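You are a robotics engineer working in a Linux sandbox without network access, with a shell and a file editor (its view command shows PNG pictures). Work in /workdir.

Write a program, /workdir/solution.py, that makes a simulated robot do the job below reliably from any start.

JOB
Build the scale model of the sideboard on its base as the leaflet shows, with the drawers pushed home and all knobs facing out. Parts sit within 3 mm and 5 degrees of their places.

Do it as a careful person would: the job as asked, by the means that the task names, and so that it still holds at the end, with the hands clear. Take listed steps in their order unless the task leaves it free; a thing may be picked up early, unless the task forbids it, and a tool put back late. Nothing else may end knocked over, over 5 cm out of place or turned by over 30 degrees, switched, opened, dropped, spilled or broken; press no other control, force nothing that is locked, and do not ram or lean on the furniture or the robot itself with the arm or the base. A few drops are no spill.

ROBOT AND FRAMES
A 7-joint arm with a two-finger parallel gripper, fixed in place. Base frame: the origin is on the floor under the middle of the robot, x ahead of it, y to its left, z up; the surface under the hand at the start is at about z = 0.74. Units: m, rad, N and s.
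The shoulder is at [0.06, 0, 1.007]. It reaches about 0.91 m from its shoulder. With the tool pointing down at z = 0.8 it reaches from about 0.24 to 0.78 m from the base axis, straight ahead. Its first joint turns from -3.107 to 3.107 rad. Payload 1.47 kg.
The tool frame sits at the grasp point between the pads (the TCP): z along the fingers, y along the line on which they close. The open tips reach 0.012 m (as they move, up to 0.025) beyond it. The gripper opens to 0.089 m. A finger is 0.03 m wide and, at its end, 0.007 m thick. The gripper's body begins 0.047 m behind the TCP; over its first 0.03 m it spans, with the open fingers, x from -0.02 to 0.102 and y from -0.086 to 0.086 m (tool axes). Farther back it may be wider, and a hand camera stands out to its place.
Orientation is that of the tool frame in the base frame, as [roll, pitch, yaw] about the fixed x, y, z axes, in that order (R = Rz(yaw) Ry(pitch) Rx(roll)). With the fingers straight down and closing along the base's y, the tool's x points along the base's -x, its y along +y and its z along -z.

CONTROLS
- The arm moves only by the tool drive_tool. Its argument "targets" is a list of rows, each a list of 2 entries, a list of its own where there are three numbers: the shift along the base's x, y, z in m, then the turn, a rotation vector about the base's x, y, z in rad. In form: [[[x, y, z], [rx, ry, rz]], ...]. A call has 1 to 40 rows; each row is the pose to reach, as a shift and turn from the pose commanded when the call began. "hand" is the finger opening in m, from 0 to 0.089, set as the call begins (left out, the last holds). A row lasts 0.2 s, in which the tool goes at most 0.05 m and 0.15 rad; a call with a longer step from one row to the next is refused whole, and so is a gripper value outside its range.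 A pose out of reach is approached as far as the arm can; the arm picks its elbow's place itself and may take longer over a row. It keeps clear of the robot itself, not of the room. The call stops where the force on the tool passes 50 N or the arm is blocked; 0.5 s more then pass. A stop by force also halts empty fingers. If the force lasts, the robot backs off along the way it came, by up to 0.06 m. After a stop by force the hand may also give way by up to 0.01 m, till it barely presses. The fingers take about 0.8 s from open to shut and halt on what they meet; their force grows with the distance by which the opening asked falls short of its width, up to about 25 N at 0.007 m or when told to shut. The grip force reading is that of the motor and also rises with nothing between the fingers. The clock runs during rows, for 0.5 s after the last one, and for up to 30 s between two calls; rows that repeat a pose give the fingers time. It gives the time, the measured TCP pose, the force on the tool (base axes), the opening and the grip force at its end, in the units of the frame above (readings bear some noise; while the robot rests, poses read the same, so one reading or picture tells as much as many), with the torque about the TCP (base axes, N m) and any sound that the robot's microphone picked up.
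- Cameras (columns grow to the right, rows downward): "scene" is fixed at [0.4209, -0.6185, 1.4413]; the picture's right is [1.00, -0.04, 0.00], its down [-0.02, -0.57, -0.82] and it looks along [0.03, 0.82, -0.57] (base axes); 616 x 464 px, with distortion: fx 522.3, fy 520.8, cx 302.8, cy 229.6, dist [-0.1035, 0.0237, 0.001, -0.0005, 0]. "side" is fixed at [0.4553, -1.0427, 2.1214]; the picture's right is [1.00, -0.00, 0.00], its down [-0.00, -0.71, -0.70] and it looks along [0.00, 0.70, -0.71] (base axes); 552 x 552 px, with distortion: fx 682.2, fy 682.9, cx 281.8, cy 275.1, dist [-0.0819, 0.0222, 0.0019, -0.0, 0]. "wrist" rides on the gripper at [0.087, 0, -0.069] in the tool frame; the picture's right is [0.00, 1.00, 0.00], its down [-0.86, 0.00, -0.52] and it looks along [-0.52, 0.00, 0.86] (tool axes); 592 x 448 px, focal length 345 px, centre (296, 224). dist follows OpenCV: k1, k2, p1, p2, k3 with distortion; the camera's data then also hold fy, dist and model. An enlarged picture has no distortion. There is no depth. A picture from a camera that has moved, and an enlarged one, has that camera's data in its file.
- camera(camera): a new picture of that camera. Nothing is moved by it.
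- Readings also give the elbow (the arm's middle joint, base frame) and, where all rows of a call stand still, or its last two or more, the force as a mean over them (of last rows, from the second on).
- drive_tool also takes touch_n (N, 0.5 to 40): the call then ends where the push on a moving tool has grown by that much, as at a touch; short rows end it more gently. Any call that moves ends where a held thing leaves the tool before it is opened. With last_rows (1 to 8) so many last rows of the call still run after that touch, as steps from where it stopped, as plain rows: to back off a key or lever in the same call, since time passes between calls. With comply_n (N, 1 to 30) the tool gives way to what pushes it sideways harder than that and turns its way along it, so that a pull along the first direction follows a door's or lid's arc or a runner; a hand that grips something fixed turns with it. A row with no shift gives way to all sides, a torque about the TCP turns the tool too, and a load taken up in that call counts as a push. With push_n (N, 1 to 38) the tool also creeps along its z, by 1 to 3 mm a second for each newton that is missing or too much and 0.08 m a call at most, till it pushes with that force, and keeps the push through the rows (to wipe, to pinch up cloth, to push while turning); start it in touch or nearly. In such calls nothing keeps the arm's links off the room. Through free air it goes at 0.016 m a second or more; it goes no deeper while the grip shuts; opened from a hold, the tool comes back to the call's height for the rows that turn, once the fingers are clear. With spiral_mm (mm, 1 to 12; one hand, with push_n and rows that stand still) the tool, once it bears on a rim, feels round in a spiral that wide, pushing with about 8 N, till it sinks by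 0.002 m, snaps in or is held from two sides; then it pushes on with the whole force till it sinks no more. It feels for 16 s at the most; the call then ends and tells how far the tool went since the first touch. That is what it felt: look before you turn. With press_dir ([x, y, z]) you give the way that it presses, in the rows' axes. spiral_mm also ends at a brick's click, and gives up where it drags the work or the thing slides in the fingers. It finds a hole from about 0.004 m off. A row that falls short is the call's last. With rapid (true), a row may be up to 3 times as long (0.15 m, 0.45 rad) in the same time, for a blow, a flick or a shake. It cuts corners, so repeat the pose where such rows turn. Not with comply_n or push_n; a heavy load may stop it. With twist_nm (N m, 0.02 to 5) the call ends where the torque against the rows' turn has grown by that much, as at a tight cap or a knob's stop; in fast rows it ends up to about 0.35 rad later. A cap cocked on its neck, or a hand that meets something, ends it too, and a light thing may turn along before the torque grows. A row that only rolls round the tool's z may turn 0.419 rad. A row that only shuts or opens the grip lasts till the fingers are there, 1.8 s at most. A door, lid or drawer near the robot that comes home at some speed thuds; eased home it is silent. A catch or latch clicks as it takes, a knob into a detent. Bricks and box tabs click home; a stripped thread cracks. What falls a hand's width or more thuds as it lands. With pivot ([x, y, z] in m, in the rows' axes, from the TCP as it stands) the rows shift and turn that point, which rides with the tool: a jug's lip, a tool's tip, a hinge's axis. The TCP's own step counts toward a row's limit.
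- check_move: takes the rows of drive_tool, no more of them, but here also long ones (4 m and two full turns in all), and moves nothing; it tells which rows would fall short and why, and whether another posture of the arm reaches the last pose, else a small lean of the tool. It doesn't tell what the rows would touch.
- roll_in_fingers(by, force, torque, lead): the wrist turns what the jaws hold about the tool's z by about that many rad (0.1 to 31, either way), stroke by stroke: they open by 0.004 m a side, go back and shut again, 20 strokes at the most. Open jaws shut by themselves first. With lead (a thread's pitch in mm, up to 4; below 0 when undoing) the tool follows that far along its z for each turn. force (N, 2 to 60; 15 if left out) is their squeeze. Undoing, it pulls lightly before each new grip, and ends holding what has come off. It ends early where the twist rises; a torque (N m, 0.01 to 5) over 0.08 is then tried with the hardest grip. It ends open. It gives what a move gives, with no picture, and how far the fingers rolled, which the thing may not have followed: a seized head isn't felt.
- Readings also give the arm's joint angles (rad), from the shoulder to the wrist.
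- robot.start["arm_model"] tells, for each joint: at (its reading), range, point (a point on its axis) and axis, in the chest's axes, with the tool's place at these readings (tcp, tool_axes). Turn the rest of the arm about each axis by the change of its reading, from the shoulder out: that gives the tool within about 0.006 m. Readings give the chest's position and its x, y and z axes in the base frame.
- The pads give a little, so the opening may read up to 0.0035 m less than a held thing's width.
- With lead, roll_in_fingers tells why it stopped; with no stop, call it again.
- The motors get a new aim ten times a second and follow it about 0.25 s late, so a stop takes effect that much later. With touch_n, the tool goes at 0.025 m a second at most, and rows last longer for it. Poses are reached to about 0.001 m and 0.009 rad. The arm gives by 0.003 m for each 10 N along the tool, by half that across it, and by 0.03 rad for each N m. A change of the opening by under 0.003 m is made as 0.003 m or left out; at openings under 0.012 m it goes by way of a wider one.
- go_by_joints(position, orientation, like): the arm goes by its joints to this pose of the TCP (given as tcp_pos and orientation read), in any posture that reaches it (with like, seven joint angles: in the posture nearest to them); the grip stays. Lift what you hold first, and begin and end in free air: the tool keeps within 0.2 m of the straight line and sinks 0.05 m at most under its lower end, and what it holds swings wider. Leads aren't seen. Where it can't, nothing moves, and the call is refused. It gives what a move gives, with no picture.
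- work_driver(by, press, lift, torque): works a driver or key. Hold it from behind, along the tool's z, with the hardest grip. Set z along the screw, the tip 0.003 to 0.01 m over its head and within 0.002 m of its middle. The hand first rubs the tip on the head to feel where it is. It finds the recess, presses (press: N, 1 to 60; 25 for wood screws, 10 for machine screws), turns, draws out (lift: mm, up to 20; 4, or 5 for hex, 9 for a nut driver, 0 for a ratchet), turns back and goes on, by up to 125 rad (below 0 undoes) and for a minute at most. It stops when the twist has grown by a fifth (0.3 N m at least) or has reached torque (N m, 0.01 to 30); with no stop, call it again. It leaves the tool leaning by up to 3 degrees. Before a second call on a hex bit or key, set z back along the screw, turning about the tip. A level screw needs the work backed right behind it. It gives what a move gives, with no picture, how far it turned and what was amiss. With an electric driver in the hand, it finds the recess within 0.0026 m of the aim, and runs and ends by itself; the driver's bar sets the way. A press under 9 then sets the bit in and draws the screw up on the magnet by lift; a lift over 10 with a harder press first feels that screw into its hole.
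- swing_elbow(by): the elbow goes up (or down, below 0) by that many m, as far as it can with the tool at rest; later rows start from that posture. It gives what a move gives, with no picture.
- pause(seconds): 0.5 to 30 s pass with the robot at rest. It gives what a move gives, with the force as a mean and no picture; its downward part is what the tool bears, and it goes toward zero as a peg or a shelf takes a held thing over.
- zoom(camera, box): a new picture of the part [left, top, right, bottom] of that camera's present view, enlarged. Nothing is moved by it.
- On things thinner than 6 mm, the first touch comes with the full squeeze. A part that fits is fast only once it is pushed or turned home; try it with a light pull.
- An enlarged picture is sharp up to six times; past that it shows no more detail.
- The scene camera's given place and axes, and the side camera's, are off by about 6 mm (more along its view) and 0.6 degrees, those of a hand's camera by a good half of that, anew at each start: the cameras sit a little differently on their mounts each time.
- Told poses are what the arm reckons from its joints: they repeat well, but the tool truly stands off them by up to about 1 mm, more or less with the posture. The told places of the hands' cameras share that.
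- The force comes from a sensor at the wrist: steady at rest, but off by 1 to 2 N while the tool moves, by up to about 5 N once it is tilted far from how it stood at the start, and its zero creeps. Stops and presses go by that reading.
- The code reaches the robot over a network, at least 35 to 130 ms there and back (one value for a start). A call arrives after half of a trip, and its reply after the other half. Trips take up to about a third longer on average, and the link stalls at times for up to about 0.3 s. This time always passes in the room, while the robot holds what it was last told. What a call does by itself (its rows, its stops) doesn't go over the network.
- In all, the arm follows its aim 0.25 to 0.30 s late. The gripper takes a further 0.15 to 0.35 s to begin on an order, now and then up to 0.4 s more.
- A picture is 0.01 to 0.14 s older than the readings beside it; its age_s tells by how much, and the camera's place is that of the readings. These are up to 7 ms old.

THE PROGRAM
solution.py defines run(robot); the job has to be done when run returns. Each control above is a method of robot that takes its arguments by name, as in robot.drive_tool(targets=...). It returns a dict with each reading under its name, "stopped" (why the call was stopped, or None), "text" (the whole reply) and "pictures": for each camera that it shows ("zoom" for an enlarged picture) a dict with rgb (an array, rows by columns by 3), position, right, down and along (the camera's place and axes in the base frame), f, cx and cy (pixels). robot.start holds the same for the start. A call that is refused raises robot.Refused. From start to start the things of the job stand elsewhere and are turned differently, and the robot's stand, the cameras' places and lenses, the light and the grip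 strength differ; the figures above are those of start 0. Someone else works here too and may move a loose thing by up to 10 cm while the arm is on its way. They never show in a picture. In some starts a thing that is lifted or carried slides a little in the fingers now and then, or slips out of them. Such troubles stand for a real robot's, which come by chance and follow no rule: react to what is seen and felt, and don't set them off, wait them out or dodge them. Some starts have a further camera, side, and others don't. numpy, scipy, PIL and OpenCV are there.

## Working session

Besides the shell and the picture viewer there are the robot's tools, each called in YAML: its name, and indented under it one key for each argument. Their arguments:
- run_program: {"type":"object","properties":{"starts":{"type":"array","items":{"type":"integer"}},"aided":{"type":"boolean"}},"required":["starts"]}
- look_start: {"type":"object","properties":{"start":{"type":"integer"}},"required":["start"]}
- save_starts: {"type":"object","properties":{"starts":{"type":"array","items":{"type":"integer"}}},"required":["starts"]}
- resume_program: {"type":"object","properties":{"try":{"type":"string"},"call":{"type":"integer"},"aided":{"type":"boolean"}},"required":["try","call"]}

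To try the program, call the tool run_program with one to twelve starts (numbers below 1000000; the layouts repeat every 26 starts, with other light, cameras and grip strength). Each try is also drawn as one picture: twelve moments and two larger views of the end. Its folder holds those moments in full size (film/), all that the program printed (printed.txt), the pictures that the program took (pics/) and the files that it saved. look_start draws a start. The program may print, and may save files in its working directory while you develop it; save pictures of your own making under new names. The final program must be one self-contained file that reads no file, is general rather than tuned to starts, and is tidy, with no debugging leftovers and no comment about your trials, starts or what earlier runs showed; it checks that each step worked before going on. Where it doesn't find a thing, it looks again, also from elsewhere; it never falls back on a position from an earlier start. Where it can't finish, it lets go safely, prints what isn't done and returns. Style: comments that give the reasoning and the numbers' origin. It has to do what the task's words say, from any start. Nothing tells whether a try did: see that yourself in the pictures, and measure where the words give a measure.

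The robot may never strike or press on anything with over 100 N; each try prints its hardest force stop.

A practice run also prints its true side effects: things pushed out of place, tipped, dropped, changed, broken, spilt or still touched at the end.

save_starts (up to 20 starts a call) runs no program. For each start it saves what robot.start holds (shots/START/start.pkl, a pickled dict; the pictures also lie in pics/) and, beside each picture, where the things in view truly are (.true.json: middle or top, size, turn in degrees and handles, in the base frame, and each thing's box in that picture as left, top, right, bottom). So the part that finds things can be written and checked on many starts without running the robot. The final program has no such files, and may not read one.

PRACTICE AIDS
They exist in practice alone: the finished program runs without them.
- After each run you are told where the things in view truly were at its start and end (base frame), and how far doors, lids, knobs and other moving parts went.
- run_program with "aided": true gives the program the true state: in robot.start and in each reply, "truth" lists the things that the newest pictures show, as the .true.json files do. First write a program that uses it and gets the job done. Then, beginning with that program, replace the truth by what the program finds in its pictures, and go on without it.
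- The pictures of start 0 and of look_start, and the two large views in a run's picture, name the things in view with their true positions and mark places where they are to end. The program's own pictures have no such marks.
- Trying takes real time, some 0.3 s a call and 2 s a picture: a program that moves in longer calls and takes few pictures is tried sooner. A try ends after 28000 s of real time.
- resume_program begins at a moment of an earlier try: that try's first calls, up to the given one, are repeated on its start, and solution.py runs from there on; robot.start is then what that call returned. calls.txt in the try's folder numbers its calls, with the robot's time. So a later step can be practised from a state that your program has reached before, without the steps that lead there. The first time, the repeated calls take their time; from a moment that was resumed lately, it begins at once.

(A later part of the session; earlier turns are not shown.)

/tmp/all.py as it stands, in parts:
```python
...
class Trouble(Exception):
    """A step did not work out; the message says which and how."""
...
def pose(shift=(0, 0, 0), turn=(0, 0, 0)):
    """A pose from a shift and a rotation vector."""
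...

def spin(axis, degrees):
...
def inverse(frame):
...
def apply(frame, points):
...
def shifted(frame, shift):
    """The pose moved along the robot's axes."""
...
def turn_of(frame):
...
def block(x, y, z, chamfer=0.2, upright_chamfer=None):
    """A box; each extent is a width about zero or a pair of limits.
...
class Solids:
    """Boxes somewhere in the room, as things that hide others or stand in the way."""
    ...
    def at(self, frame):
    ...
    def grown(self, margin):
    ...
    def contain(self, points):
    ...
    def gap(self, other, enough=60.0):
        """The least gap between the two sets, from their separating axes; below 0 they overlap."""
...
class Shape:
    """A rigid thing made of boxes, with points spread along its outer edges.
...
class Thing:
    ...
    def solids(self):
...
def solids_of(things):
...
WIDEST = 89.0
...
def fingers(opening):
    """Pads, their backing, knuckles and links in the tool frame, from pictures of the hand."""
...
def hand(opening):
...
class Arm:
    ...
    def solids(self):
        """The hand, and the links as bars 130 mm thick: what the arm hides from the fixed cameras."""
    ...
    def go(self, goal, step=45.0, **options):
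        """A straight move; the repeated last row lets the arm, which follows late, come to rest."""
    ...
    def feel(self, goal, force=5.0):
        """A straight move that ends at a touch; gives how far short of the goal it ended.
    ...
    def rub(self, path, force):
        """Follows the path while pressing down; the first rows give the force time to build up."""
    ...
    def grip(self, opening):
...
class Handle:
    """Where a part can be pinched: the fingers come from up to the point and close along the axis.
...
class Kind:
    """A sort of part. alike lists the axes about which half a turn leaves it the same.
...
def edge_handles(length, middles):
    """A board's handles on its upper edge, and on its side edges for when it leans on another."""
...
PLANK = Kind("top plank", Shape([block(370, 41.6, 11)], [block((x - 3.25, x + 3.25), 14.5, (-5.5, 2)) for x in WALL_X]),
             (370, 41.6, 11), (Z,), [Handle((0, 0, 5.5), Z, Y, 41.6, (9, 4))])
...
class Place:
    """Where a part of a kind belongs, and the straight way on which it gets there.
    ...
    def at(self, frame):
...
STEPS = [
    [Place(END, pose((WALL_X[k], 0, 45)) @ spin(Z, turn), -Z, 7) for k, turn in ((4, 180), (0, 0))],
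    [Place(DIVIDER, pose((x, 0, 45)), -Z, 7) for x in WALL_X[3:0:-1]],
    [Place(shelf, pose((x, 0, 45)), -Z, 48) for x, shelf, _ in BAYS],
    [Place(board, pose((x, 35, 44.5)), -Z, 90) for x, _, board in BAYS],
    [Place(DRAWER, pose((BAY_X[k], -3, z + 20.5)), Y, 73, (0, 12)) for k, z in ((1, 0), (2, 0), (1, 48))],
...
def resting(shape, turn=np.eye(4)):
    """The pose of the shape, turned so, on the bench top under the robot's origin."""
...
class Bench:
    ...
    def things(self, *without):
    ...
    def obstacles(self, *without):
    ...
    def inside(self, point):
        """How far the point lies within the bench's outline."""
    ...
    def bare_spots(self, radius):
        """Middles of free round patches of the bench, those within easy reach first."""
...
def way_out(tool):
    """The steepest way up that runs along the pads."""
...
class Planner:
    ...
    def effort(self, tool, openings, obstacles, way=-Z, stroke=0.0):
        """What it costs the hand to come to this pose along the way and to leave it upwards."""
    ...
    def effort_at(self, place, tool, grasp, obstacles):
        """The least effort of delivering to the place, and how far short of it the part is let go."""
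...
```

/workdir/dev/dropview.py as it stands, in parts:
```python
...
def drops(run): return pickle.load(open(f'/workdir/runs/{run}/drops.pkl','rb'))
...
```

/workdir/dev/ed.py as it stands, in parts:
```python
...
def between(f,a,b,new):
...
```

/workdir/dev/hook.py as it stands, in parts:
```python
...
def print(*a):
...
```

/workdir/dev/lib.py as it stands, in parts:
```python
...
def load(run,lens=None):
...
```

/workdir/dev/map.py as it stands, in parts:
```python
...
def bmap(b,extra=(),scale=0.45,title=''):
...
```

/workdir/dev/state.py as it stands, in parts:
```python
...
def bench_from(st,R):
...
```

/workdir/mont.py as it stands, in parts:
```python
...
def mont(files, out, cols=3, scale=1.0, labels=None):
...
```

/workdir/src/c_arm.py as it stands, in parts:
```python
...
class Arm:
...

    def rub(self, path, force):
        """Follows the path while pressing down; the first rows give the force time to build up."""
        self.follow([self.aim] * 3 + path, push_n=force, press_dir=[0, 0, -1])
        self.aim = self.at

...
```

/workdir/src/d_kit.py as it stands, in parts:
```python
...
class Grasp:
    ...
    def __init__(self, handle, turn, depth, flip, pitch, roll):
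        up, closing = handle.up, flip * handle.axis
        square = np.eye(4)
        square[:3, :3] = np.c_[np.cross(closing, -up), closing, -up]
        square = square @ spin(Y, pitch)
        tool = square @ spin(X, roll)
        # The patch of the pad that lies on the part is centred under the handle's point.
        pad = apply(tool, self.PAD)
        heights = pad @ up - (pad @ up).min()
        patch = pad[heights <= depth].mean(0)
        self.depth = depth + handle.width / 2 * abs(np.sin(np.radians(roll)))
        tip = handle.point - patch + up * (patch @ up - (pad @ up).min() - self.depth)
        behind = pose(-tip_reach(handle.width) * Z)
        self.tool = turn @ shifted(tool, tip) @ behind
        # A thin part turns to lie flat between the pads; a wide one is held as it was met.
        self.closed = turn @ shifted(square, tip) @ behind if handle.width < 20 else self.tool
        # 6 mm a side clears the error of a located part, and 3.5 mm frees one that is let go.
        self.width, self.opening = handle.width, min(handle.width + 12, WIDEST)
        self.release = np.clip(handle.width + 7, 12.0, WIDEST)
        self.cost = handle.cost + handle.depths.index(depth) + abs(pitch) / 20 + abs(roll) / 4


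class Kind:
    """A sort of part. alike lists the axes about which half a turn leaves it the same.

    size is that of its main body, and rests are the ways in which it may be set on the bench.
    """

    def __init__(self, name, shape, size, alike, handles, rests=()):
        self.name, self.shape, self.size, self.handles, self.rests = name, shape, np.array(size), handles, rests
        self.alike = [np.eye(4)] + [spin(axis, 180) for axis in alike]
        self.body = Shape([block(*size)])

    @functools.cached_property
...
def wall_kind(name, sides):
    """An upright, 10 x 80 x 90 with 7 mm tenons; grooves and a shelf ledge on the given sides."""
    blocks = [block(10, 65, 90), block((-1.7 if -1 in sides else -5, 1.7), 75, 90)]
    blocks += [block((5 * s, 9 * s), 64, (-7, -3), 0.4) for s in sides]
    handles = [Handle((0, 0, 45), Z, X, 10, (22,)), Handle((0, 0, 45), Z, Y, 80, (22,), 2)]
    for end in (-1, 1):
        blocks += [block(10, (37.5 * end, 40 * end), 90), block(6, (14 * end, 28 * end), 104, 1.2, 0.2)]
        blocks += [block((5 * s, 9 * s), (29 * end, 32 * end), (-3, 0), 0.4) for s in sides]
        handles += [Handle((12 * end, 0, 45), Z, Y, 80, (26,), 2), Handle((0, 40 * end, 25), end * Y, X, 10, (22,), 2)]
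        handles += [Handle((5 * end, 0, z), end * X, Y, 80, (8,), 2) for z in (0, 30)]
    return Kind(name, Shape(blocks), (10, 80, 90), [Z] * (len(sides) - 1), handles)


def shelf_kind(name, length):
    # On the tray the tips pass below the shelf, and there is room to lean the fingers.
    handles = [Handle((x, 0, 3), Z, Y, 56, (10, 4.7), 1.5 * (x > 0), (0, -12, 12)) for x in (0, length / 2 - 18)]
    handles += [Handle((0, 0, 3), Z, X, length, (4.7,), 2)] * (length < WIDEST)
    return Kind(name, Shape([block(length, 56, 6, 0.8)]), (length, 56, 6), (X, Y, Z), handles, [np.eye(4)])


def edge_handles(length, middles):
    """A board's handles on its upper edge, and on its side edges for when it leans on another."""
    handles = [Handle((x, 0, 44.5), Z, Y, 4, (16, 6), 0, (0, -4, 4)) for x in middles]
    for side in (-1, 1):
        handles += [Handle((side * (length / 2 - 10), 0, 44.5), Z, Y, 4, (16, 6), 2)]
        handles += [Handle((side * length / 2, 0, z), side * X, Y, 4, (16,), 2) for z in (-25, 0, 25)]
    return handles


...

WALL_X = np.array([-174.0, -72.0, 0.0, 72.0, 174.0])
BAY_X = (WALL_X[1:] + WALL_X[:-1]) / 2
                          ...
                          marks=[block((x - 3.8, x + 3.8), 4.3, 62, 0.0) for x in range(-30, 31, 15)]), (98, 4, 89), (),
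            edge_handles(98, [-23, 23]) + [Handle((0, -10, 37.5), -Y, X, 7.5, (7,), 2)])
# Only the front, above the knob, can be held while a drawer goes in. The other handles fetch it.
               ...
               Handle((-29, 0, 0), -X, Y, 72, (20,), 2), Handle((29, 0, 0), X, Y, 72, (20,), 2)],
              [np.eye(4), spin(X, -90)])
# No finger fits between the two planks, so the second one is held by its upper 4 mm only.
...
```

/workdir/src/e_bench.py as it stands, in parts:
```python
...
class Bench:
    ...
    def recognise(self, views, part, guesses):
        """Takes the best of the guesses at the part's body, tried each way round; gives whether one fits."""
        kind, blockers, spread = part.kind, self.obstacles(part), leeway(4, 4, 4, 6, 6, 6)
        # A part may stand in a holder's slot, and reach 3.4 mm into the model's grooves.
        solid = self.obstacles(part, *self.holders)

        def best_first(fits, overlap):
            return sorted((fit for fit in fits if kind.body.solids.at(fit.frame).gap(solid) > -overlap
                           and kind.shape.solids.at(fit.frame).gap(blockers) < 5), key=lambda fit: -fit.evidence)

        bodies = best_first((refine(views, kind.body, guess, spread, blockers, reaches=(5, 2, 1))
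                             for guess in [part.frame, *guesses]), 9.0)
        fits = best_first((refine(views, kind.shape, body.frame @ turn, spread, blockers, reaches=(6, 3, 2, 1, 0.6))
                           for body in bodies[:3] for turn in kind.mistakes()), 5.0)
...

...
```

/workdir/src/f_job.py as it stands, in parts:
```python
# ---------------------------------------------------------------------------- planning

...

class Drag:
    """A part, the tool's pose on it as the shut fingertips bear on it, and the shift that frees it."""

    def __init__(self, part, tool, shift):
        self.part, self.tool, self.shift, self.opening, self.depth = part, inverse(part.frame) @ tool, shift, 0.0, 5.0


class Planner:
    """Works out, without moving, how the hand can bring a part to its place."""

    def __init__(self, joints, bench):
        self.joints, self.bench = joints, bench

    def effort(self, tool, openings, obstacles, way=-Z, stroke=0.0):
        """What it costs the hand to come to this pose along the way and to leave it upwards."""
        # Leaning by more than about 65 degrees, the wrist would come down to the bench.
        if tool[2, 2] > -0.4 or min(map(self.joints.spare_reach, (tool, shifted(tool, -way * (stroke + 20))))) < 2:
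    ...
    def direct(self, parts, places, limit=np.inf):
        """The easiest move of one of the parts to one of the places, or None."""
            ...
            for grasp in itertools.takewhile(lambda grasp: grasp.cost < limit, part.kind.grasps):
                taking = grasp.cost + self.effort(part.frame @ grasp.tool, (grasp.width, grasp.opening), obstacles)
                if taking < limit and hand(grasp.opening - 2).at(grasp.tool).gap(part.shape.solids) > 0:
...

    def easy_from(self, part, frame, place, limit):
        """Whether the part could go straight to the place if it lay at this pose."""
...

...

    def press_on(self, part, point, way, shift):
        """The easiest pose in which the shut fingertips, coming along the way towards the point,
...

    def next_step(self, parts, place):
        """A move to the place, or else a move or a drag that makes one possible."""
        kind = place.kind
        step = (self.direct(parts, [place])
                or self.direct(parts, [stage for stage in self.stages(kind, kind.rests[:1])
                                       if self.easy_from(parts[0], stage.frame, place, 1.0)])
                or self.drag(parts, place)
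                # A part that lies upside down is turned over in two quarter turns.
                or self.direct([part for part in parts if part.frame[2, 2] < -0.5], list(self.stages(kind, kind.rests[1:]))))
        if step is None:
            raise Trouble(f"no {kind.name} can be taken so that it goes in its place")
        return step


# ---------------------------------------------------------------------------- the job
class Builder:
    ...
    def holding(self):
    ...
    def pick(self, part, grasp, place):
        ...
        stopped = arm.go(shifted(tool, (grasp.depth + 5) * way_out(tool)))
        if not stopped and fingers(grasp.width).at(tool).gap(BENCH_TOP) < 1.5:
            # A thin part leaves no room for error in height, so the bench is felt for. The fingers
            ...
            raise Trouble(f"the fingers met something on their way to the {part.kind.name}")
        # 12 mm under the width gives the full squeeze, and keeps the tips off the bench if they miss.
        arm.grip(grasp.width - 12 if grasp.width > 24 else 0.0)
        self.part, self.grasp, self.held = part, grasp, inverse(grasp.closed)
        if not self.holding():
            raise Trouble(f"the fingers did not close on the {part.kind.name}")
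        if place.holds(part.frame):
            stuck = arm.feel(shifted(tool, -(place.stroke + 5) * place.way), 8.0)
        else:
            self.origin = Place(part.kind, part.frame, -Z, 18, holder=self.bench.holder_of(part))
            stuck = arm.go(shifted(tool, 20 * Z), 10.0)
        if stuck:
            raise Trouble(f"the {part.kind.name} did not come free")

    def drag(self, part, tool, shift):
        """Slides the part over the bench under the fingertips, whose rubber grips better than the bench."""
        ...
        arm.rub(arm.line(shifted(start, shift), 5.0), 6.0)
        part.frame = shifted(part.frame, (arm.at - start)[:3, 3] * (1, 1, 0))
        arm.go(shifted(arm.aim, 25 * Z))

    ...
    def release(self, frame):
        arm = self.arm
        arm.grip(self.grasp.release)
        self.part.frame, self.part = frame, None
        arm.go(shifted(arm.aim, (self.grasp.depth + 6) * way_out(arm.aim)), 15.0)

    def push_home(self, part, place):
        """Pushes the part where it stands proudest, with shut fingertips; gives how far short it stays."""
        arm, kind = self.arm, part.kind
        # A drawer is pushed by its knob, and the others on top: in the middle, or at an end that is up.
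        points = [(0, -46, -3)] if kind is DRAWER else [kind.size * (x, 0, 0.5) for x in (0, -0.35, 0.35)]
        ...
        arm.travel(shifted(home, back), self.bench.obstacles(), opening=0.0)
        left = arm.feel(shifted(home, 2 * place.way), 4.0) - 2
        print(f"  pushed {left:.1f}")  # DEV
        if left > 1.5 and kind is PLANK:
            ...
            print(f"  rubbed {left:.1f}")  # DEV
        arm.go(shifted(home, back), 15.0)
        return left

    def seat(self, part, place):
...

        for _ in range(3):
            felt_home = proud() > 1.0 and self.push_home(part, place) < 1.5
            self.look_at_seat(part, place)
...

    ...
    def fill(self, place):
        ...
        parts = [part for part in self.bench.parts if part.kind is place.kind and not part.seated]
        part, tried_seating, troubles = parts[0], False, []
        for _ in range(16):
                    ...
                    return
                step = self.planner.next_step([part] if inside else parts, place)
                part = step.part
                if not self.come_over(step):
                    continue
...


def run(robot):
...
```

run_program:
  starts: [27]

```text
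start 27: the program ran to its end; ended at 407 s after 159 calls; force stops 1, the hardest at 56 N; side effects: model back is still touched; model door is still touched; picture: runs/023_start27/film.png
truly, at the start (base frame, m): model end middle [0.015, 0.581, 0.8], turned -41.0 degrees; model divider middle [-0.02, 0.611, 0.8], turned -41.0 degrees; model divider middle [0.05, 0.55, 0.8], turned -41.0 degrees; model divider middle [0.119, 0.49, 0.8], turned -41.0 degrees; model end middle [0.085, 0.52, 0.8], turned 139.0 degrees; wide model shelf middle [0.156, 0.706, 0.761], turned -39.0 degrees; wide model backboard middle [0.637, 0.251, 0.793], turned -37.0 degrees; narrow model shelf middle [0.241, 0.638, 0.761], turned -39.0 degrees; narrow model backboard middle [0.591, 0.19, 0.793], turned -37.0 degrees; narrow model shelf middle [0.301, 0.713, 0.761], turned -39.0 degrees; narrow model backboard middle [0.614, 0.22, 0.793], turned -37.0 degrees; wide model shelf middle [0.216, 0.781, 0.761], turned -39.0 degrees; wide model backboard middle [0.659, 0.281, 0.793], turned -37.0 degrees; model drawer middle [0.684, 0.084, 0.76], turned 51.0 degrees; model drawer middle [0.74, 0.34, 0.76], turned -37.0 degrees; model drawer middle [0.844, 0.137, 0.76], turned -44.0 degrees
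truly, at the end (base frame, m): model end middle [0.015, 0.581, 0.8], turned -41.0 degrees; model divider middle [-0.02, 0.611, 0.8], turned -41.0 degrees; model divider middle [0.05, 0.55, 0.8], turned -41.0 degrees; model divider middle [0.119, 0.49, 0.8], turned -41.0 degrees; model end middle [0.085, 0.52, 0.8], turned 139.0 degrees; wide model shelf middle [0.156, 0.706, 0.761], turned -39.0 degrees; wide model backboard middle [0.571, 0.164, 0.84], turned -38.0 degrees; narrow model shelf middle [0.241, 0.638, 0.761], turned -39.0 degrees; narrow model backboard middle [0.592, 0.191, 0.793], turned -37.0 degrees; narrow model shelf middle [0.301, 0.713, 0.761], turned -39.0 degrees; narrow model backboard middle [0.614, 0.22, 0.793], turned -37.0 degrees; wide model shelf middle [0.216, 0.781, 0.761], turned -39.0 degrees; wide model backboard middle [0.659, 0.281, 0.793], turned -37.0 degrees; model drawer middle [0.684, 0.084, 0.76], turned 51.0 degrees; model drawer middle [0.74, 0.34, 0.76], turned -37.0 degrees; model drawer middle [0.844, 0.137, 0.76], turned -44.0 degrees
(616.5 -6.7 782.2 | 23.7 -9.8 -44.3) [ -2. 541. 830. -43.  18. -17.] 60.0 31.02903144127012 2.932339606927993
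flat (605.4 -17.1 742.2 | -41.6 -101.2 100.8)
(0, 0, 12) z 1.7 -0.3 -0.0 w 89.3 89.3 lifted 89.3
acles(), opening=step.opening)
    ~~~~~~~~~~^^^^^^^^^^^^^^^^^^^^^^^^^^^^^^^^^^^^^^^^^^^^^^^^^^^^^^^
  File "solution.py", line 902, in travel
    raise Trouble(f"the arm stopped on its way: {stopped}")
<run_path>.Trouble: the arm stopped on its way: stopped in row 11: the force on the tool passed its limit at 56 N (the readings are from after the stop); the commanded pose is now the measured one

end t=407 cpu=159
```

```bash
cd /workdir; grep -v "^  File\|^    [a-z~]" runs/023_start27/log.txt | tail -32 | cut -c1-200; python3 -m dev.rec 023_start27 41 42 43 44 45 46
```

```text
  search_near pics [30, 31, 32, 33, 34, 35, 36, 37, 38, 39] True (605.4 -17.1 742.2 | -41.6 -101.2 100.8) cpu=85
    #12 come_over locate WIDE_BOARD pics [40] score 0.99 shown 60 d=(-0.2 -0.1 -0.1 | 0.0 0.2 0.4)
      call 85 t=228 drive_tool stopped: stopped in row 10: the force on the tool changed by as much as was asked; the commanded pose now lies on the row's line, as far along as the tool got F=[0.0, 0.
      call 91 t=236 drive_tool stopped: stopped in row 9: the force on the tool changed by as much as was asked; the commanded pose now lies on the row's line, as far along as the tool got F=[-0.3, 0.
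    #13 come_over locate WIDE_BOARD pics [43] score 0.06 shown 60 d=(2.9 -0.0 5.6 | -0.0 -1.4 -0.0)
    #14 come_over locate WIDE_BOARD pics [43] score 0.06 shown 60 d=(2.9 -0.0 5.6 | -0.0 -1.4 -0.0)
    #15 come_over locate WIDE_BOARD pics [43] score 0.24 shown 47 d=(23.6 -0.1 0.6 | 0.2 -1.9 -0.1)
find_again call 95 t=241 cpu=85: wide backboard at (605.6 -17.2 742.3 | -42.1 -101.0 100.9) spot [606. -17. 742.]
    #16 recognise refine WIDE_BOARD pics [51, 52, 53] score 0.03 shown 521 d=(0.3 0.3 -0.0 | -0.2 -0.0 -0.6)
  recognised [(0.03, 522, [605.0, -17.0, 742.0]), (0.67, 305, [569.0, 160.0, 793.0]), (0.78, 77, [630.0, 225.0, 741.0]), (0.63, 221, [572.0, 157.0, 788.0])]
  search_near pics [44, 45, 46, 47, 48, 49, 50, 51, 52, 53] False (605.6 -17.2 742.3 | -42.1 -101.0 100.9) cpu=117
unfold call 134 t=323 cpu=117: q=[ 0.5 -0.1  0.7  1.6  0.1  1.1 -0.1]
    #17 recognise refine WIDE_BOARD pics [64, 65, 66] score 0.04 shown 377 d=(0.2 -0.2 0.0 | -0.0 -0.0 0.2)
  recognised [(0.04, 377, [605.0, -17.0, 742.0]), (0.82, 174, [661.0, 280.0, 793.0]), (0.83, 164, [252.0, 661.0, 743.0]), (0.97, 94, [484.0, 710.0, 741.0])]
    #18 follow_holder refine guide pics [74, 75, 76] score 0.72 shown 4895 d=(-0.3 -0.3 -0.0 | 0.1 0.1 0.1)
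    #19 remeasure locate NARROW_BOARD pics [74, 75, 76] score 0.50 shown 471 d=(-0.0 0.3 -0.3 | 0.1 0.1 0.0)
    #20 remeasure locate WIDE_BOARD pics [74, 75, 76] score 0.53 shown 500 d=(0.2 -0.3 -0.4 | -0.6 -0.2 -0.2)
    #21 recognise refine WIDE_BOARD pics [74, 75, 76] score 0.57 shown 374 d=(0.0 1.1 -0.3 | -0.3 0.1 0.3)
  recognised [(0.57, 374, [661.0, 281.0, 793.0]), (0.86, 411, [569.0, 159.0, 793.0]), (0.91, 343, [546.0, 129.0, 793.0]), (0.76, 309, [573.0, 156.0, 789.0])]
  search_near pics [67, 68, 69, 70, 71, 72, 73, 74, 75, 76] True (569.4 159.4 793.2 | -170.6 56.9 -0.1) cpu=159
      call 159 t=407 drive_tool stopped: stopped in row 11: the force on the tool passed its limit at 56 N (the readings are from after the stop); the commanded pose is now the measured one F=[-3.4, -
Traceback (most recent call last):
<run_path>.Trouble: the wide backboard is not where it was

During handling of the above exception, another exception occurred:

Traceback (most recent call last):
<run_path>.Trouble: the arm stopped on its way: stopped in row 11: the force on the tool passed its limit at 56 N (the readings are from after the stop); the commanded pose is now the measured one
```

View /workdir/v/a.png

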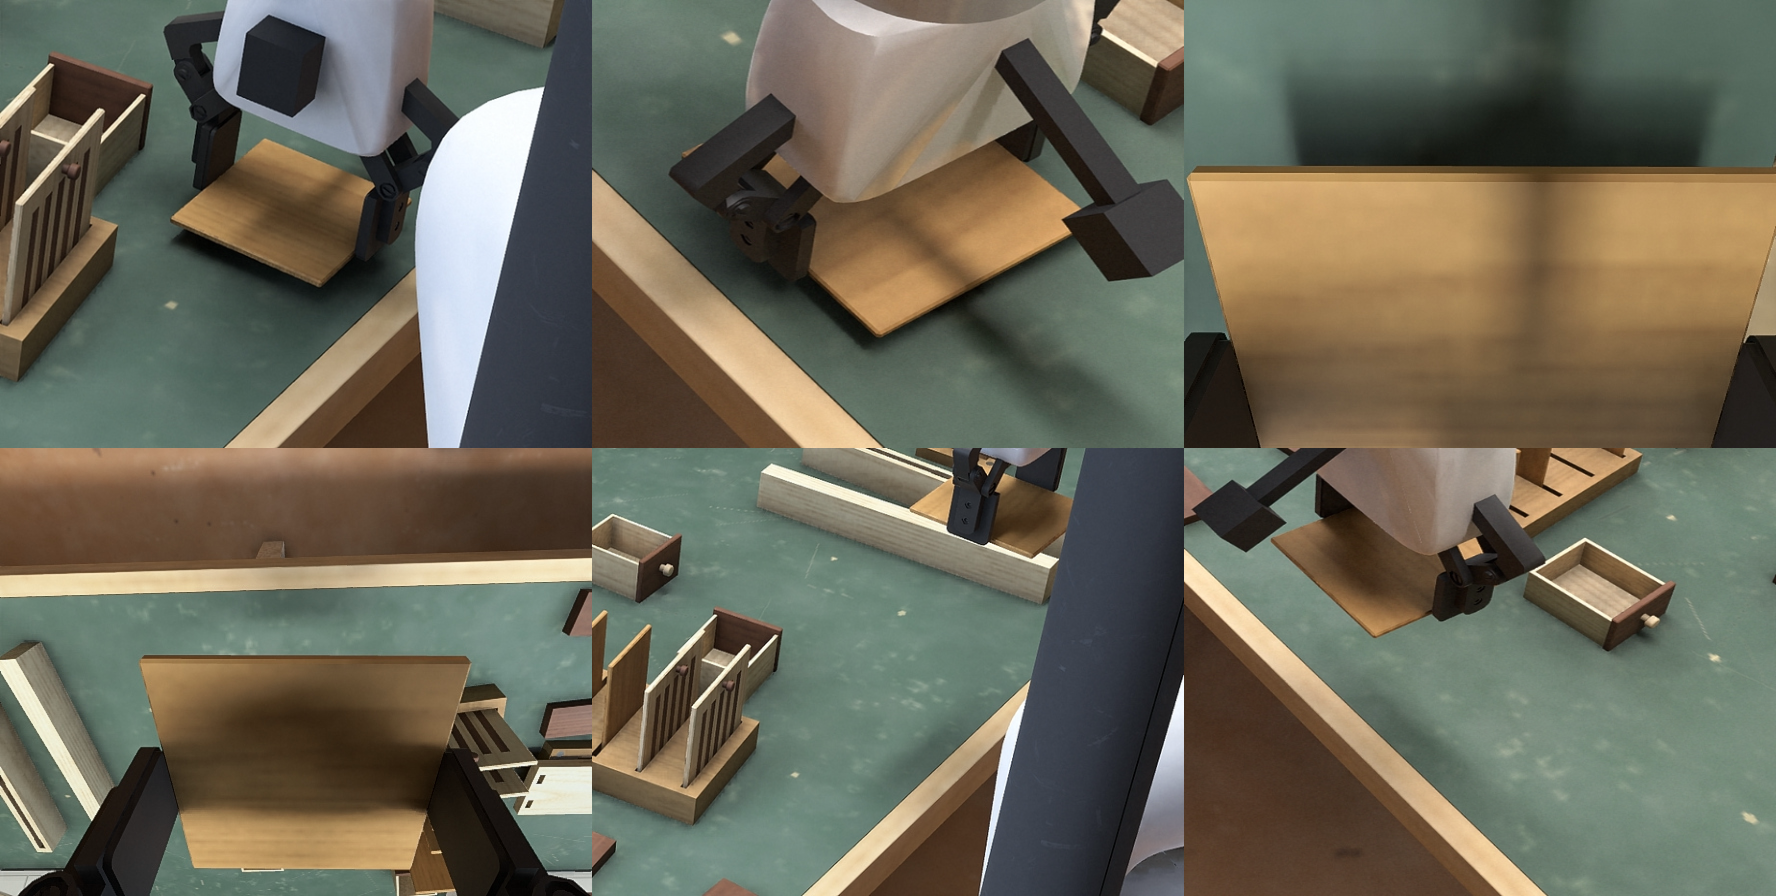

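```bash
cd /workdir
python3 - <<'EOF'
from dev.ed import *
# ---- kit
sub(D,"        self.width, self.opening = handle.width,","        self.up = turn[:3, :3] @ up\n        self.width, self.opening = handle.width,")
sub(D,"size is that of its main body, and rests are the ways in which it may be set on the bench.","size is that of its main body, and rests are the ways other than upright in which it may be set down.")
sub(D,"handles, [np.eye(4)])","handles)")
between(D,"def edge_handles","WALL_X =",'''def board_handles(length, middles):
    """A board's handle on its upper edge; others on all edges for when it leans, and across it for when it lies."""
    handles = [Handle((x, 0, 44.5), Z, Y, 4, (16, 6), 0, (0, -4, 4)) for x in middles]
    for side in (-1, 1):
        handles += [Handle((x * (length / 2 - 10), 0, 44.5 * side), side * Z, Y, 4, (16, 6), 2) for x in (-1, 1)]
        handles += [Handle((side * length / 2, 0, z), side * X, Y, 4, (16, 6), 2) for z in (-28, 0, 28)]
        along, across, width = (Z, X, length) if length < WIDEST else (X, Z, 89)
        handles += [Handle(2 * side * Y + offset * along, side * Y, across, width, (3.0, 2.0), 2) for offset in (-28, 0, 28)]
    return handles


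SIDEWAYS = [spin(Y, 90), spin(Y, -90)]


def board_kind(name, length):
    return Kind(name, Shape([block(length, 4, 89, 0.8)]), (length, 4, 89), (X, Y, Z), board_handles(length, [0]), SIDEWAYS[:1])


''')
sub(D,"edge_handles(98, [-23, 23]) + [Handle((0, -10, 37.5), -Y, X, 7.5, (7,), 2)])","board_handles(98, [-23, 23]) + [Handle((0, -10, 37.5), -Y, X, 7.5, (7,), 2)], SIDEWAYS)")
sub(D,"              [np.eye(4), spin(X, -90)])","              [spin(X, -90)])")
# ---- arm
sub(C,"def rub(self, path, force):","def rub(self, path, force, **options):")
sub(C,"push_n=force, press_dir=[0, 0, -1])","push_n=force, press_dir=[0, 0, -1], **options)")
# ---- bench
sub(E_,"""        solid = self.obstacles(part, *self.holders)

        def best_first""","""        solid = self.obstacles(part, *self.holders)
        taken = sum((other.kind.body.solids.at(other.frame) for other in self.parts if other is not part), Solids()).grown(1.5)

        def best_first""")
sub(E_,"""                           and kind.shape.solids.at(fit.frame).gap(blockers) < 5), key""","""                           and not taken.contain(fit.frame[None, :3, 3])[0]
                           and kind.shape.solids.at(fit.frame).gap(blockers) < 5), key""")
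# ---- planner
between(F,"class Drag:","class Planner",'''class Drag:
    """A part, the tool's pose on it as the shut fingertips bear on it, and the shift that frees it."""

    def __init__(self, part, tool, shift):
        self.part, self.tool, self.shift, self.opening, self.depth = part, inverse(part.frame) @ tool, shift, 0.0, 5.0


def toppled(part):
    """The part's pose once nothing props it up: on the bench, on the face that is lowest now."""
    ups = np.r_[part.frame[:3, :3].T, -part.frame[:3, :3].T]
    up = ups[np.argmax(ups[:, 2] / np.tile(part.kind.size, 2))]
    turn = pose(turn=Rotation.align_vectors([Z], [up])[0].as_rotvec() ) @ pose(turn=turn_of(part.frame))
    return pose(part.frame[:3, 3] * (1, 1, 0)) @ resting(part.kind.body, turn)


''')
sub(F,"as_rotvec() ) @","as_rotvec()) @")
sub(F,"""                taking = grasp.cost""","""                # Fingers that barely span a board have to be pressed down over it.
                if grasp.width >= WIDEST and part.frame[2, :3] @ grasp.up < 0.98:
                    continue
                taking = grasp.cost""")
between(F,"    def easy_from(","    def press_on(",'''    def easy_from(self, part, frame, places, limit):
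        """Whether the part could go straight to one of the places if it lay at this pose."""
        kept, part.frame = part.frame, frame
        move = self.direct([part], places, limit)
        part.frame = kept
        return move is not None

    def stages(self, kind, rests):
        """Places where a part can be set down to be taken anew: free spots of its holder, or else bare bench."""
        for holder in self.bench.holders:
            if kind in holder.kind.kinds:
                free = [holder.frame @ spot for spot in holder.kind.spots if all(
                    np.linalg.norm((holder.frame @ spot - part.frame)[:2, 3]) > 12 for part in self.bench.parts)]
                foot = resting(kind.shape)[2, 3]
                return [Place(kind, shifted(spot @ spin(Z, turn) @ rest, (resting(kind.shape, rest)[2, 3] - foot) * Z), -Z, 18,
                              holder=holder) for spot, turn, rest in itertools.product(free, (0, 180), rests)]
        middles = itertools.islice(self.bench.bare_spots(np.linalg.norm(kind.size) / 2 + 8), 0 if kind is PLANK else 8)
        return [Place(kind, pose(middle) @ spin(Z, turn) @ resting(kind.shape, rest), -Z, 3)
                for middle, turn, rest in itertools.product(middles, range(0, 360, 45), rests)]

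    def drag(self, parts, places, limit):
        """The shortest drag after which one of the parts can go straight to one of the places, or None."""
        for length, part, angle in itertools.product((20, 35, 55, 80, 110, 150), parts, range(-90, 270, 45)):
            way = (self.bench.base.frame @ spin(Z, angle))[:3, 0]
            others, end = solids_of(self.bench.things(part)), shifted(toppled(part), length * way)
            room = min(part.solids().gap(others) - 0.5, 4.0)
            # It goes 10 mm further than needed, since it may lag behind the fingers.
            shift = (length + 10) * way
            if (all(part.solids().at(pose(share * shift)).gap(others) > room for share in np.linspace(0.1, 1, 10))
                    and part.shape.solids.at(end).gap(others) > 0 and self.bench.inside(part.frame[:3, 3] + shift) > 25
                    and self.easy_from(part, end, places, limit)):
                tool = self.press_on(part, part.frame[:3, 3], -Z, shift)
                if tool is not None:
                    return Drag(part, tool, shift)
        return None

''')
between(F,"    def next_step(","# ------------------------------------------------------------------------",'''    def next_step(self, parts, place):
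        """A move to the place, or else a move or a drag that leads towards one; None if there is none."""
        step = self.direct(parts, [place])
        if step is None:
            kind = place.kind
            upright = [stage for stage in self.stages(kind, [np.eye(4)]) if self.easy_from(parts[0], stage.frame, [place], 1.5)]
            # The hand turns a part by a quarter turn at most, so it may have to rest another way up between.
            turned = self.stages(kind, kind.rests)
            step = (self.direct(parts, upright) or self.direct(parts, turned)
                    or self.drag(parts, [place, *upright, *turned], 3.0 if kind is PLANK else 9.0))
        return step


''')
# ---- builder
between(F,"        if not stopped and fingers(grasp.width)","        self.part, self.grasp, self.held = part",'''        # 12 mm under the width gives the full squeeze, and keeps the tips off the bench if they miss.
        shut = grasp.width - 12 if grasp.width > 24 else 0.0
        if not stopped and shut and fingers(grasp.width).at(shifted(tool, -2.5 * Z)).gap(self.bench.obstacles(part)) < 0:
            # The tips ride over a thin part's chamfers unless they are pressed down beside it as they close.
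            arm.grip(min(grasp.width + 5, WIDEST))
            arm.feel(shifted(tool, -8 * Z), 3.0)
            for opening in (arm.opening, shut):
                arm.rub([arm.aim] * 3, 12.0, hand=min(opening, WIDEST) / 1000)
        elif stopped or arm.feel(tool) > 1.0:
            raise Trouble(f"the fingers met something on their way to the {part.kind.name}")
        else:
            arm.grip(shut)
''')
sub(F,"""            raise Trouble(f"the {part.kind.name} did not come free")
""","""            raise Trouble(f"the {part.kind.name} did not come free")
        arm.aim = arm.at
""")
sub(F,"part.frame = shifted(part.frame, (arm.at - start)[:3, 3] * (1, 1, 0))","part.frame = shifted(toppled(part), (arm.at - start)[:3, 3] * (1, 1, 0))")
sub(F,"""        arm.grip(self.grasp.release)
""","""        arm.grip(self.grasp.release)
        if self.grasp.width >= WIDEST:
            # The fingers cannot open any further, so they are drawn off the board, which its slot holds back.
            arm.go(shifted(arm.aim, 10 * frame[:3, :3] @ self.grasp.up), 2.0)
            arm.grip(WIDEST - 9)
            if self.holding():
                raise Trouble(f"the {self.part.kind.name} sticks between the fingers")
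""")
between(F,"                step = self.planner.next_step(","                part = step.part",'''                # After a mishap the same part comes first: it may lean on one of its fellows.
                step = (inside or moved) and self.planner.next_step([part], place)
                step = step or not inside and self.planner.next_step(parts, place)
                if not step:
                    raise Trouble(f"no {place.kind.name} can be taken so that it goes in its place")
''')
sub(F,"part, tried_seating, troubles = parts[0], False, []","part, moved, tried_seating, troubles = parts[0], False, False, []")
sub(F,"                part = step.part\n","                part, moved = step.part, True\n")
sub(F,"""        left = arm.feel(shifted(home, 2 * place.way), 4.0) - 2
""","""        unloaded = arm.force
        left = arm.feel(shifted(home, 2 * place.way), 4.0) - 2
        if left < -1.9 and (unloaded - arm.force) @ place.way < 1.5:
            left = np.nan
""")
EOF
grep -n "nan" src/f_job.py; python3 - <<'EOF'
from dev.ed import *
sub(F,"""        if left < -1.9 and (unloaded - arm.force) @ place.way < 1.5:
            left = np.nan
""","""        touched = left > -2 or (unloaded - arm.force) @ place.way > 1.5
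""")
sub(F,"""        arm.go(shifted(home, back), 15.0)
        return left
""","""        arm.go(shifted(home, back), 15.0)
        return touched and left < 1.5
""")
sub(F,"gives how far short it stays.","gives whether it felt home.")
sub(F,"self.push_home(part, place) < 1.5","self.push_home(part, place)")
sub(F,'print(f"  pushed {left:.1f}")','print(f"  pushed {left:.1f} {touched}")')
EOF
cat > dev/t_plan2.py <<'EOF'
from dev.state import *
from dev.dropview import drops
import multiprocessing as mp
def chain(b,part):
    pl=Planner(b.arm.joints,b); out=[]
    k=sum(p.seated for p in b.parts if p.kind is part.kind)
    place=[p for st in STEPS for p in st if p.kind is part.kind][k].at(b.base.frame)
    for it in range(4):
        t=time.process_time(); s=pl.next_step([part],place); dt=time.process_time()-t
        if s is None: out.append(f'NONE {dt:.0f}s'); break
        if isinstance(s,Drag): out.append(f'drag {s.shift.round()[:2]} {dt:.0f}s'); part.frame=shifted(toppled(part),s.shift); continue
        lean=lambda f:np.degrees(np.arccos(-(f@s.grasp.tool)[2,2]))
        txt=f'w{s.grasp.width:.0f} d{s.grasp.depth:.0f} c{s.grasp.cost:.1f} lean {lean(part.frame):.0f}>{lean(s.goal):.0f} {dt:.0f}s'
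        if s.place is place: out.append('place '+txt); break
        out.append(('stage ' if abs(s.goal[2,2])>0.9 else 'turned ')+txt); part.frame=s.goal
    return ' | '.join(out)
def one(job):
    (run,k),res=job
    R=pickle.load(open(f'runs/{run}/rec.pkl','rb')); d=drops(run)[k]; b=bench_from(d['state'],R); part=b.parts[d['part']]
    if res is not None:
        for p,f in zip(b.parts,res[3]): p.frame=f
    # earlier deliberate drops stay where they were put
    return f"{run[-2:]}.{k} {part.kind.name} tilt {np.degrees(np.arccos(abs(part.frame[2,2]))):.0f}: "+chain(b,part)
if __name__=='__main__':
    F=pickle.load(open('/tmp/found.pkl','rb'))+[(('017_start10',3),None)]
    with mp.Pool(2) as p:
        for o in p.imap(one,F,1): print(o)
EOF
export OMP_NUM_THREADS=1 OPENBLAS_NUM_THREADS=1; time python3 -m dev.t_plan2
```

```text
358:            left = np.nan
26.0 divider tilt 31: place w80 d26 c2.9 lean 13>18 0s
26.1 divider tilt 2: place w10 d22 c0.0 lean 2>0 0s
26.2 narrow backboard tilt 27: place w68 d3 c5.0 lean 3>30 1s
26.3 door tilt 0: turned w4 d16 c3.5 lean 30>60 1s | place w4 d16 c2.2 lean 45>45 0s
26.4 wide shelf tilt 1: place w56 d10 c0.0 lean 1>0 0s
26.5 narrow shelf tilt 0: place w56 d10 c0.0 lean 0>0 0s
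26.6 drawer tilt 0: place w5 d12 c0.0 lean 0>0 0s
26.7 drawer tilt 0: place w5 d12 c0.0 lean 0>0 0s
28.0 end tilt 23: place w80 d22 c2.0 lean 23>0 0s
28.1 end tilt 18: place w80 d26 c2.0 lean 18>0 0s
28.2 wide backboard tilt 0: NONE 8s
28.3 wide shelf tilt 0: place w56 d10 c0.0 lean 0>0 0s
28.4 narrow shelf tilt 0: place w56 d10 c0.0 lean 0>0 0s
28.5 drawer tilt 0: place w5 d12 c0.0 lean 0>0 0s
28.6 drawer tilt 0: NONE 3s
29.0 end tilt 32: place w80 d26 c2.0 lean 32>0 0s
29.1 end tilt 8: place w10 d22 c0.0 lean 8>0 0s
29.2 door tilt 0: NONE 2s
29.3 narrow backboard tilt 2: place w4 d16 c0.0 lean 2>0 0s
29.4 wide shelf tilt 0: place w56 d10 c0.0 lean 0>0 0s
29.5 narrow shelf tilt 1: place w56 d10 c0.0 lean 1>0 0s
29.6 drawer tilt 0: place w5 d12 c0.0 lean 0>0 0s
29.7 drawer tilt 0: place w5 d12 c0.0 lean 0>0 0s
31.0 end tilt 17: place w80 d26 c2.0 lean 17>0 0s
31.1 end tilt 3: place w10 d22 c0.0 lean 3>0 0s
31.2 door tilt 12: place w4 d16 c0.0 lean 12>0 0s
31.3 wide backboard tilt 34: place w4 d16 c2.0 lean 34>0 0s
31.4 narrow shelf tilt 0: place w56 d10 c0.0 lean 0>0 0s
31.5 drawer tilt 0: place w5 d12 c0.0 lean 0>0 0s
10.3 narrow backboard tilt 77: NONE 0s
real	0m9.917s
user	0m17.300s
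sys	0m0.266s
```

```bash
cd /workdir; python3 - <<'EOF'
from dev.ed import *
between('dev/t_plan2.py',"def one(job)",None,'''def setup(job):
    (run,k),res=job
    R=pickle.load(open(f'runs/{run}/rec.pkl','rb')); D=drops(run); d=D[k]; b=bench_from(d['state'],R); part=b.parts[d['part']]
    if res is not None:
        first=bench_from(D[0]['state'],R)
        for p,q in zip(b.parts,first.parts): p.frame=q.frame
        part.frame=res[2]
        for place in [p for st in STEPS for p in st]:
            if place.kind is part.kind: break
            p=next(p for p in b.parts if p.kind is place.kind and not p.seated); p.frame,p.seated=place.at(b.base.frame).frame,True
    return b,part
def one(job):
    (run,k),res=job; b,part=setup(job)
    return f"{run[-2:]}.{k} {part.kind.name} tilt {np.degrees(np.arccos(abs(part.frame[2,2]))):.0f}: "+chain(b,part)
def jobs(): return pickle.load(open('/tmp/found.pkl','rb'))+[(('017_start10',3),None)]
if __name__=='__main__':
    with mp.Pool(2) as p:
        for o in p.imap(one,jobs(),1):
            if 'c0.0' not in o or '|' in o: print(o)
''')
EOF
export OMP_NUM_THREADS=1 OPENBLAS_NUM_THREADS=1; time python3 -m dev.t_plan2; cp /tmp/found.pkl dev/found.pkl; python3 - <<'EOF'
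from dev.t_plan2 import *
from dev.map import bmap
ims=[]
for j in jobs():
    n=f'{j[0][0][-2:]}.{j[0][1]}'
    if n in ('28.2','28.6','26.3','29.2','10.3','31.2'):
        b,part=setup(j); ims.append(bmap(b,[part],0.6,n)[0][100:450,300:]); cv2.putText(ims[-1],n+ps(part.frame),(3,14),0,0.5,(255,255,0),1)
mont(ims,'v/a.png',3,1)
EOF
```

```text
26.0 divider tilt 31: place w80 d26 c2.0 lean 31>0 0s
26.3 door tilt 0: turned w4 d16 c3.5 lean 30>60 1s | place w4 d16 c1.5 lean 60>30 0s
28.0 end tilt 23: place w80 d26 c2.0 lean 23>0 0s
28.1 end tilt 18: place w80 d26 c2.0 lean 18>0 0s
28.2 wide backboard tilt 0: NONE 7s
28.6 drawer tilt 0: NONE 5s
29.0 end tilt 32: place w80 d8 c3.5 lean 29>60 0s
29.2 door tilt 0: NONE 2s
31.0 end tilt 17: place w80 d26 c2.0 lean 17>0 0s
31.3 wide backboard tilt 34: stage w4 d16 c2.0 lean 34>0 0s | place w4 d16 c0.0 lean 0>0 0s
10.3 narrow backboard tilt 77: NONE 0s
real	0m9.708s
user	0m18.245s
sys	0m0.147s
```

View /workdir/v/a.png

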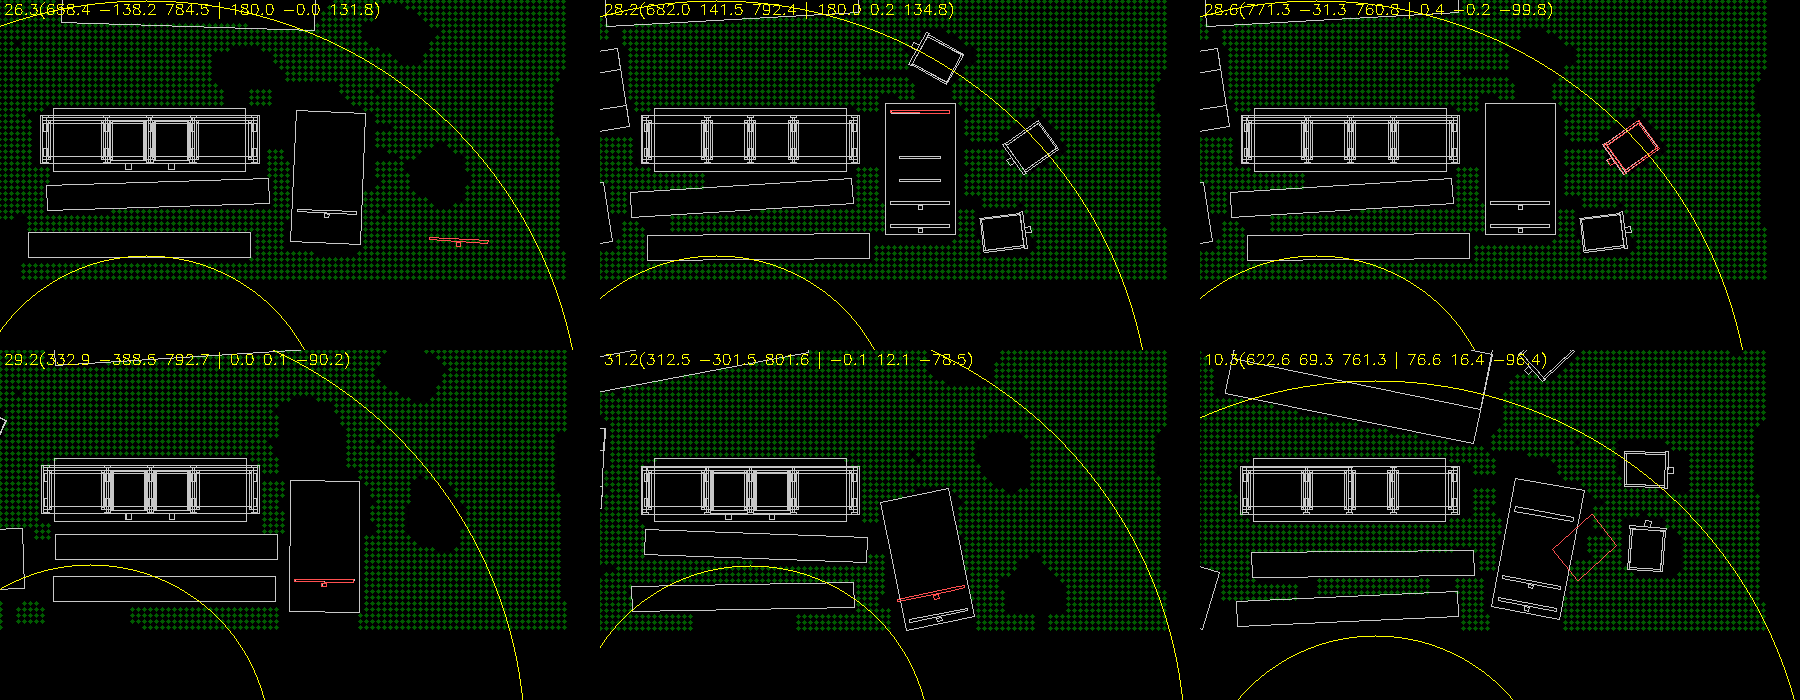

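```bash
cd /workdir; python3 - <<'EOF'
from dev.t_plan2 import *
b,part=setup(jobs()[-1]); pl=Planner(b.arm.joints,b)
print(ps(part.frame),ps(toppled(part)))
others=solids_of(b.things(part)); print(part.solids().gap(others))
kind=part.kind
st=pl.stages(kind,[np.eye(4)]); print([ps(s.frame) for s in st])
for length in (55,80,110,150):
  for angle in (-90,-45,0,45):
    way=(b.base.frame@spin(Z,angle))[:3,0]; end=shifted(toppled(part),length*way); shift=(length+10)*way
    print(length,angle,round(min(part.solids().at(pose(s*shift)).gap(others) for s in np.linspace(.1,1,10)),1),round(part.shape.solids.at(end).gap(others),1),round(b.inside(part.frame[:3,3]+shift)),pl.easy_from(part,end,st,9.),pl.press_on(part,part.frame[:3,3],-Z,shift) is not None)
EOF
```

```text
(622.6 69.3 761.3 | 76.6 16.4 -96.4) (622.6 69.3 742.0 | 90.0 0.0 -94.5)
0.19356999588173096
['(643.8 176.3 793.8 | -0.2 -0.1 124.4)', '(643.8 176.3 793.8 | 0.2 0.1 -55.6)', '(581.1 133.4 793.5 | -0.2 -0.1 124.4)', '(581.1 133.4 793.5 | 0.2 0.1 -55.6)', '(549.8 111.9 793.4 | -0.2 -0.1 124.4)', '(549.8 111.9 793.4 | 0.2 0.1 -55.6)']
55 -90 -8.9 -3.3 70 False True
55 -45 -14.1 -3.6 89 False True
55 0 -19.9 -3.6 135 False False
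55 45 -6.8 -3.6 180 False True
80 -90 -10.4 -3.4 45 False True
80 -45 -18.9 -3.6 71 False True
80 0 -25.8 -3.6 135 False True
80 45 -17.7 -3.6 198 False True
110 -90 -9.1 -3.4 15 False True
110 -45 -19.6 -3.6 50 False True
110 0 -26.8 -3.6 135 False False
110 45 -29.6 -3.6 214 False True
150 -90 -9.7 15.4 -25 False True
150 -45 -18.7 12.3 21 False True
150 0 -27.0 -3.6 135 False False
150 45 -30.3 -3.6 186 False True
```

```bash
cd /workdir; python3 - <<'EOF'
from dev.t_plan2 import *
b,part=setup(jobs()[-1]); pl=Planner(b.arm.joints,b)
obs=b.obstacles(part); kind=part.kind
st=pl.stages(kind,[np.eye(4)]+kind.rests)
print(len(kind.grasps))
for g in kind.grasps:
    t=part.frame@g.tool
    if t[2,2]>-0.4: continue
    body=hand(g.opening)+fingers(g.width)
    gap=min(body.at(shifted(t,s*way_out(t))).gap(obs) for s in (0,10,25))
    if gap>-1:
        e=pl.effort(t,(g.width,g.opening),obs)
        es=[pl.effort_at(s,s.frame@turn@g.closed,g,obs)[0] for s in st for turn in kind.alike]
        print(g.width,g.depth,round(g.cost,1),apply(g.tool,(0,0,18)).round(),'lean %.0f gap %.1f e %.1f self %.1f best %.1f'%(np.degrees(np.arccos(-t[2,2])),gap,e,hand(g.opening - 2).at(g.tool).gap(part.shape.solids),min(es)))
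EOF
```

```text
968
68 3.0 2.0 [ 0.  0. 28.] lean 21 gap 3.8 e inf self 5.0 best inf
68 3.0 2.0 [ 0.  0. 28.] lean 21 gap 4.2 e 0.0 self 5.0 best inf
68 3.0 2.4 [ 0.  3. 36.] lean 27 gap 4.0 e inf self 5.0 best inf
68 3.0 2.4 [ 0.  3. 36.] lean 27 gap 2.1 e 0.3 self 5.0 best inf
68 3.0 2.4 [ 0.  3. 20.] lean 17 gap 5.4 e 0.0 self 5.0 best inf
68 3.0 2.9 [ 0.  5. 39.] lean 35 gap -0.4 e inf self 5.0 best inf
68 3.0 2.9 [ 0.  5. 17.] lean 17 gap 9.4 e 0.0 self 5.0 best inf
68 2.0 3.0 [ 0.  1. 28.] lean 21 gap 4.8 e inf self 5.0 best inf
68 2.0 3.0 [ 0.  1. 28.] lean 21 gap 5.0 e 0.0 self 5.0 best inf
68 2.0 3.4 [ 0.  4. 38.] lean 27 gap 6.3 e inf self 5.0 best inf
68 2.0 3.4 [ 0.  4. 38.] lean 27 gap 3.6 e 0.0 self 5.0 best inf
68 2.0 3.4 [ 0.  4. 18.] lean 17 gap 3.3 e 0.0 self 5.0 best inf
68 3.0 3.5 [ 0.  8. 17.] lean 23 gap 5.2 e 0.6 self 5.0 best inf
68 2.0 3.9 [ 0.  6. 40.] lean 35 gap 0.9 e inf self 5.0 best inf
68 2.0 3.9 [ 0.  6. 16.] lean 17 gap 8.8 e 0.0 self 5.0 best inf
68 2.0 4.5 [ 0.  9. 16.] lean 23 gap 6.2 e 0.5 self 5.0 best inf
```

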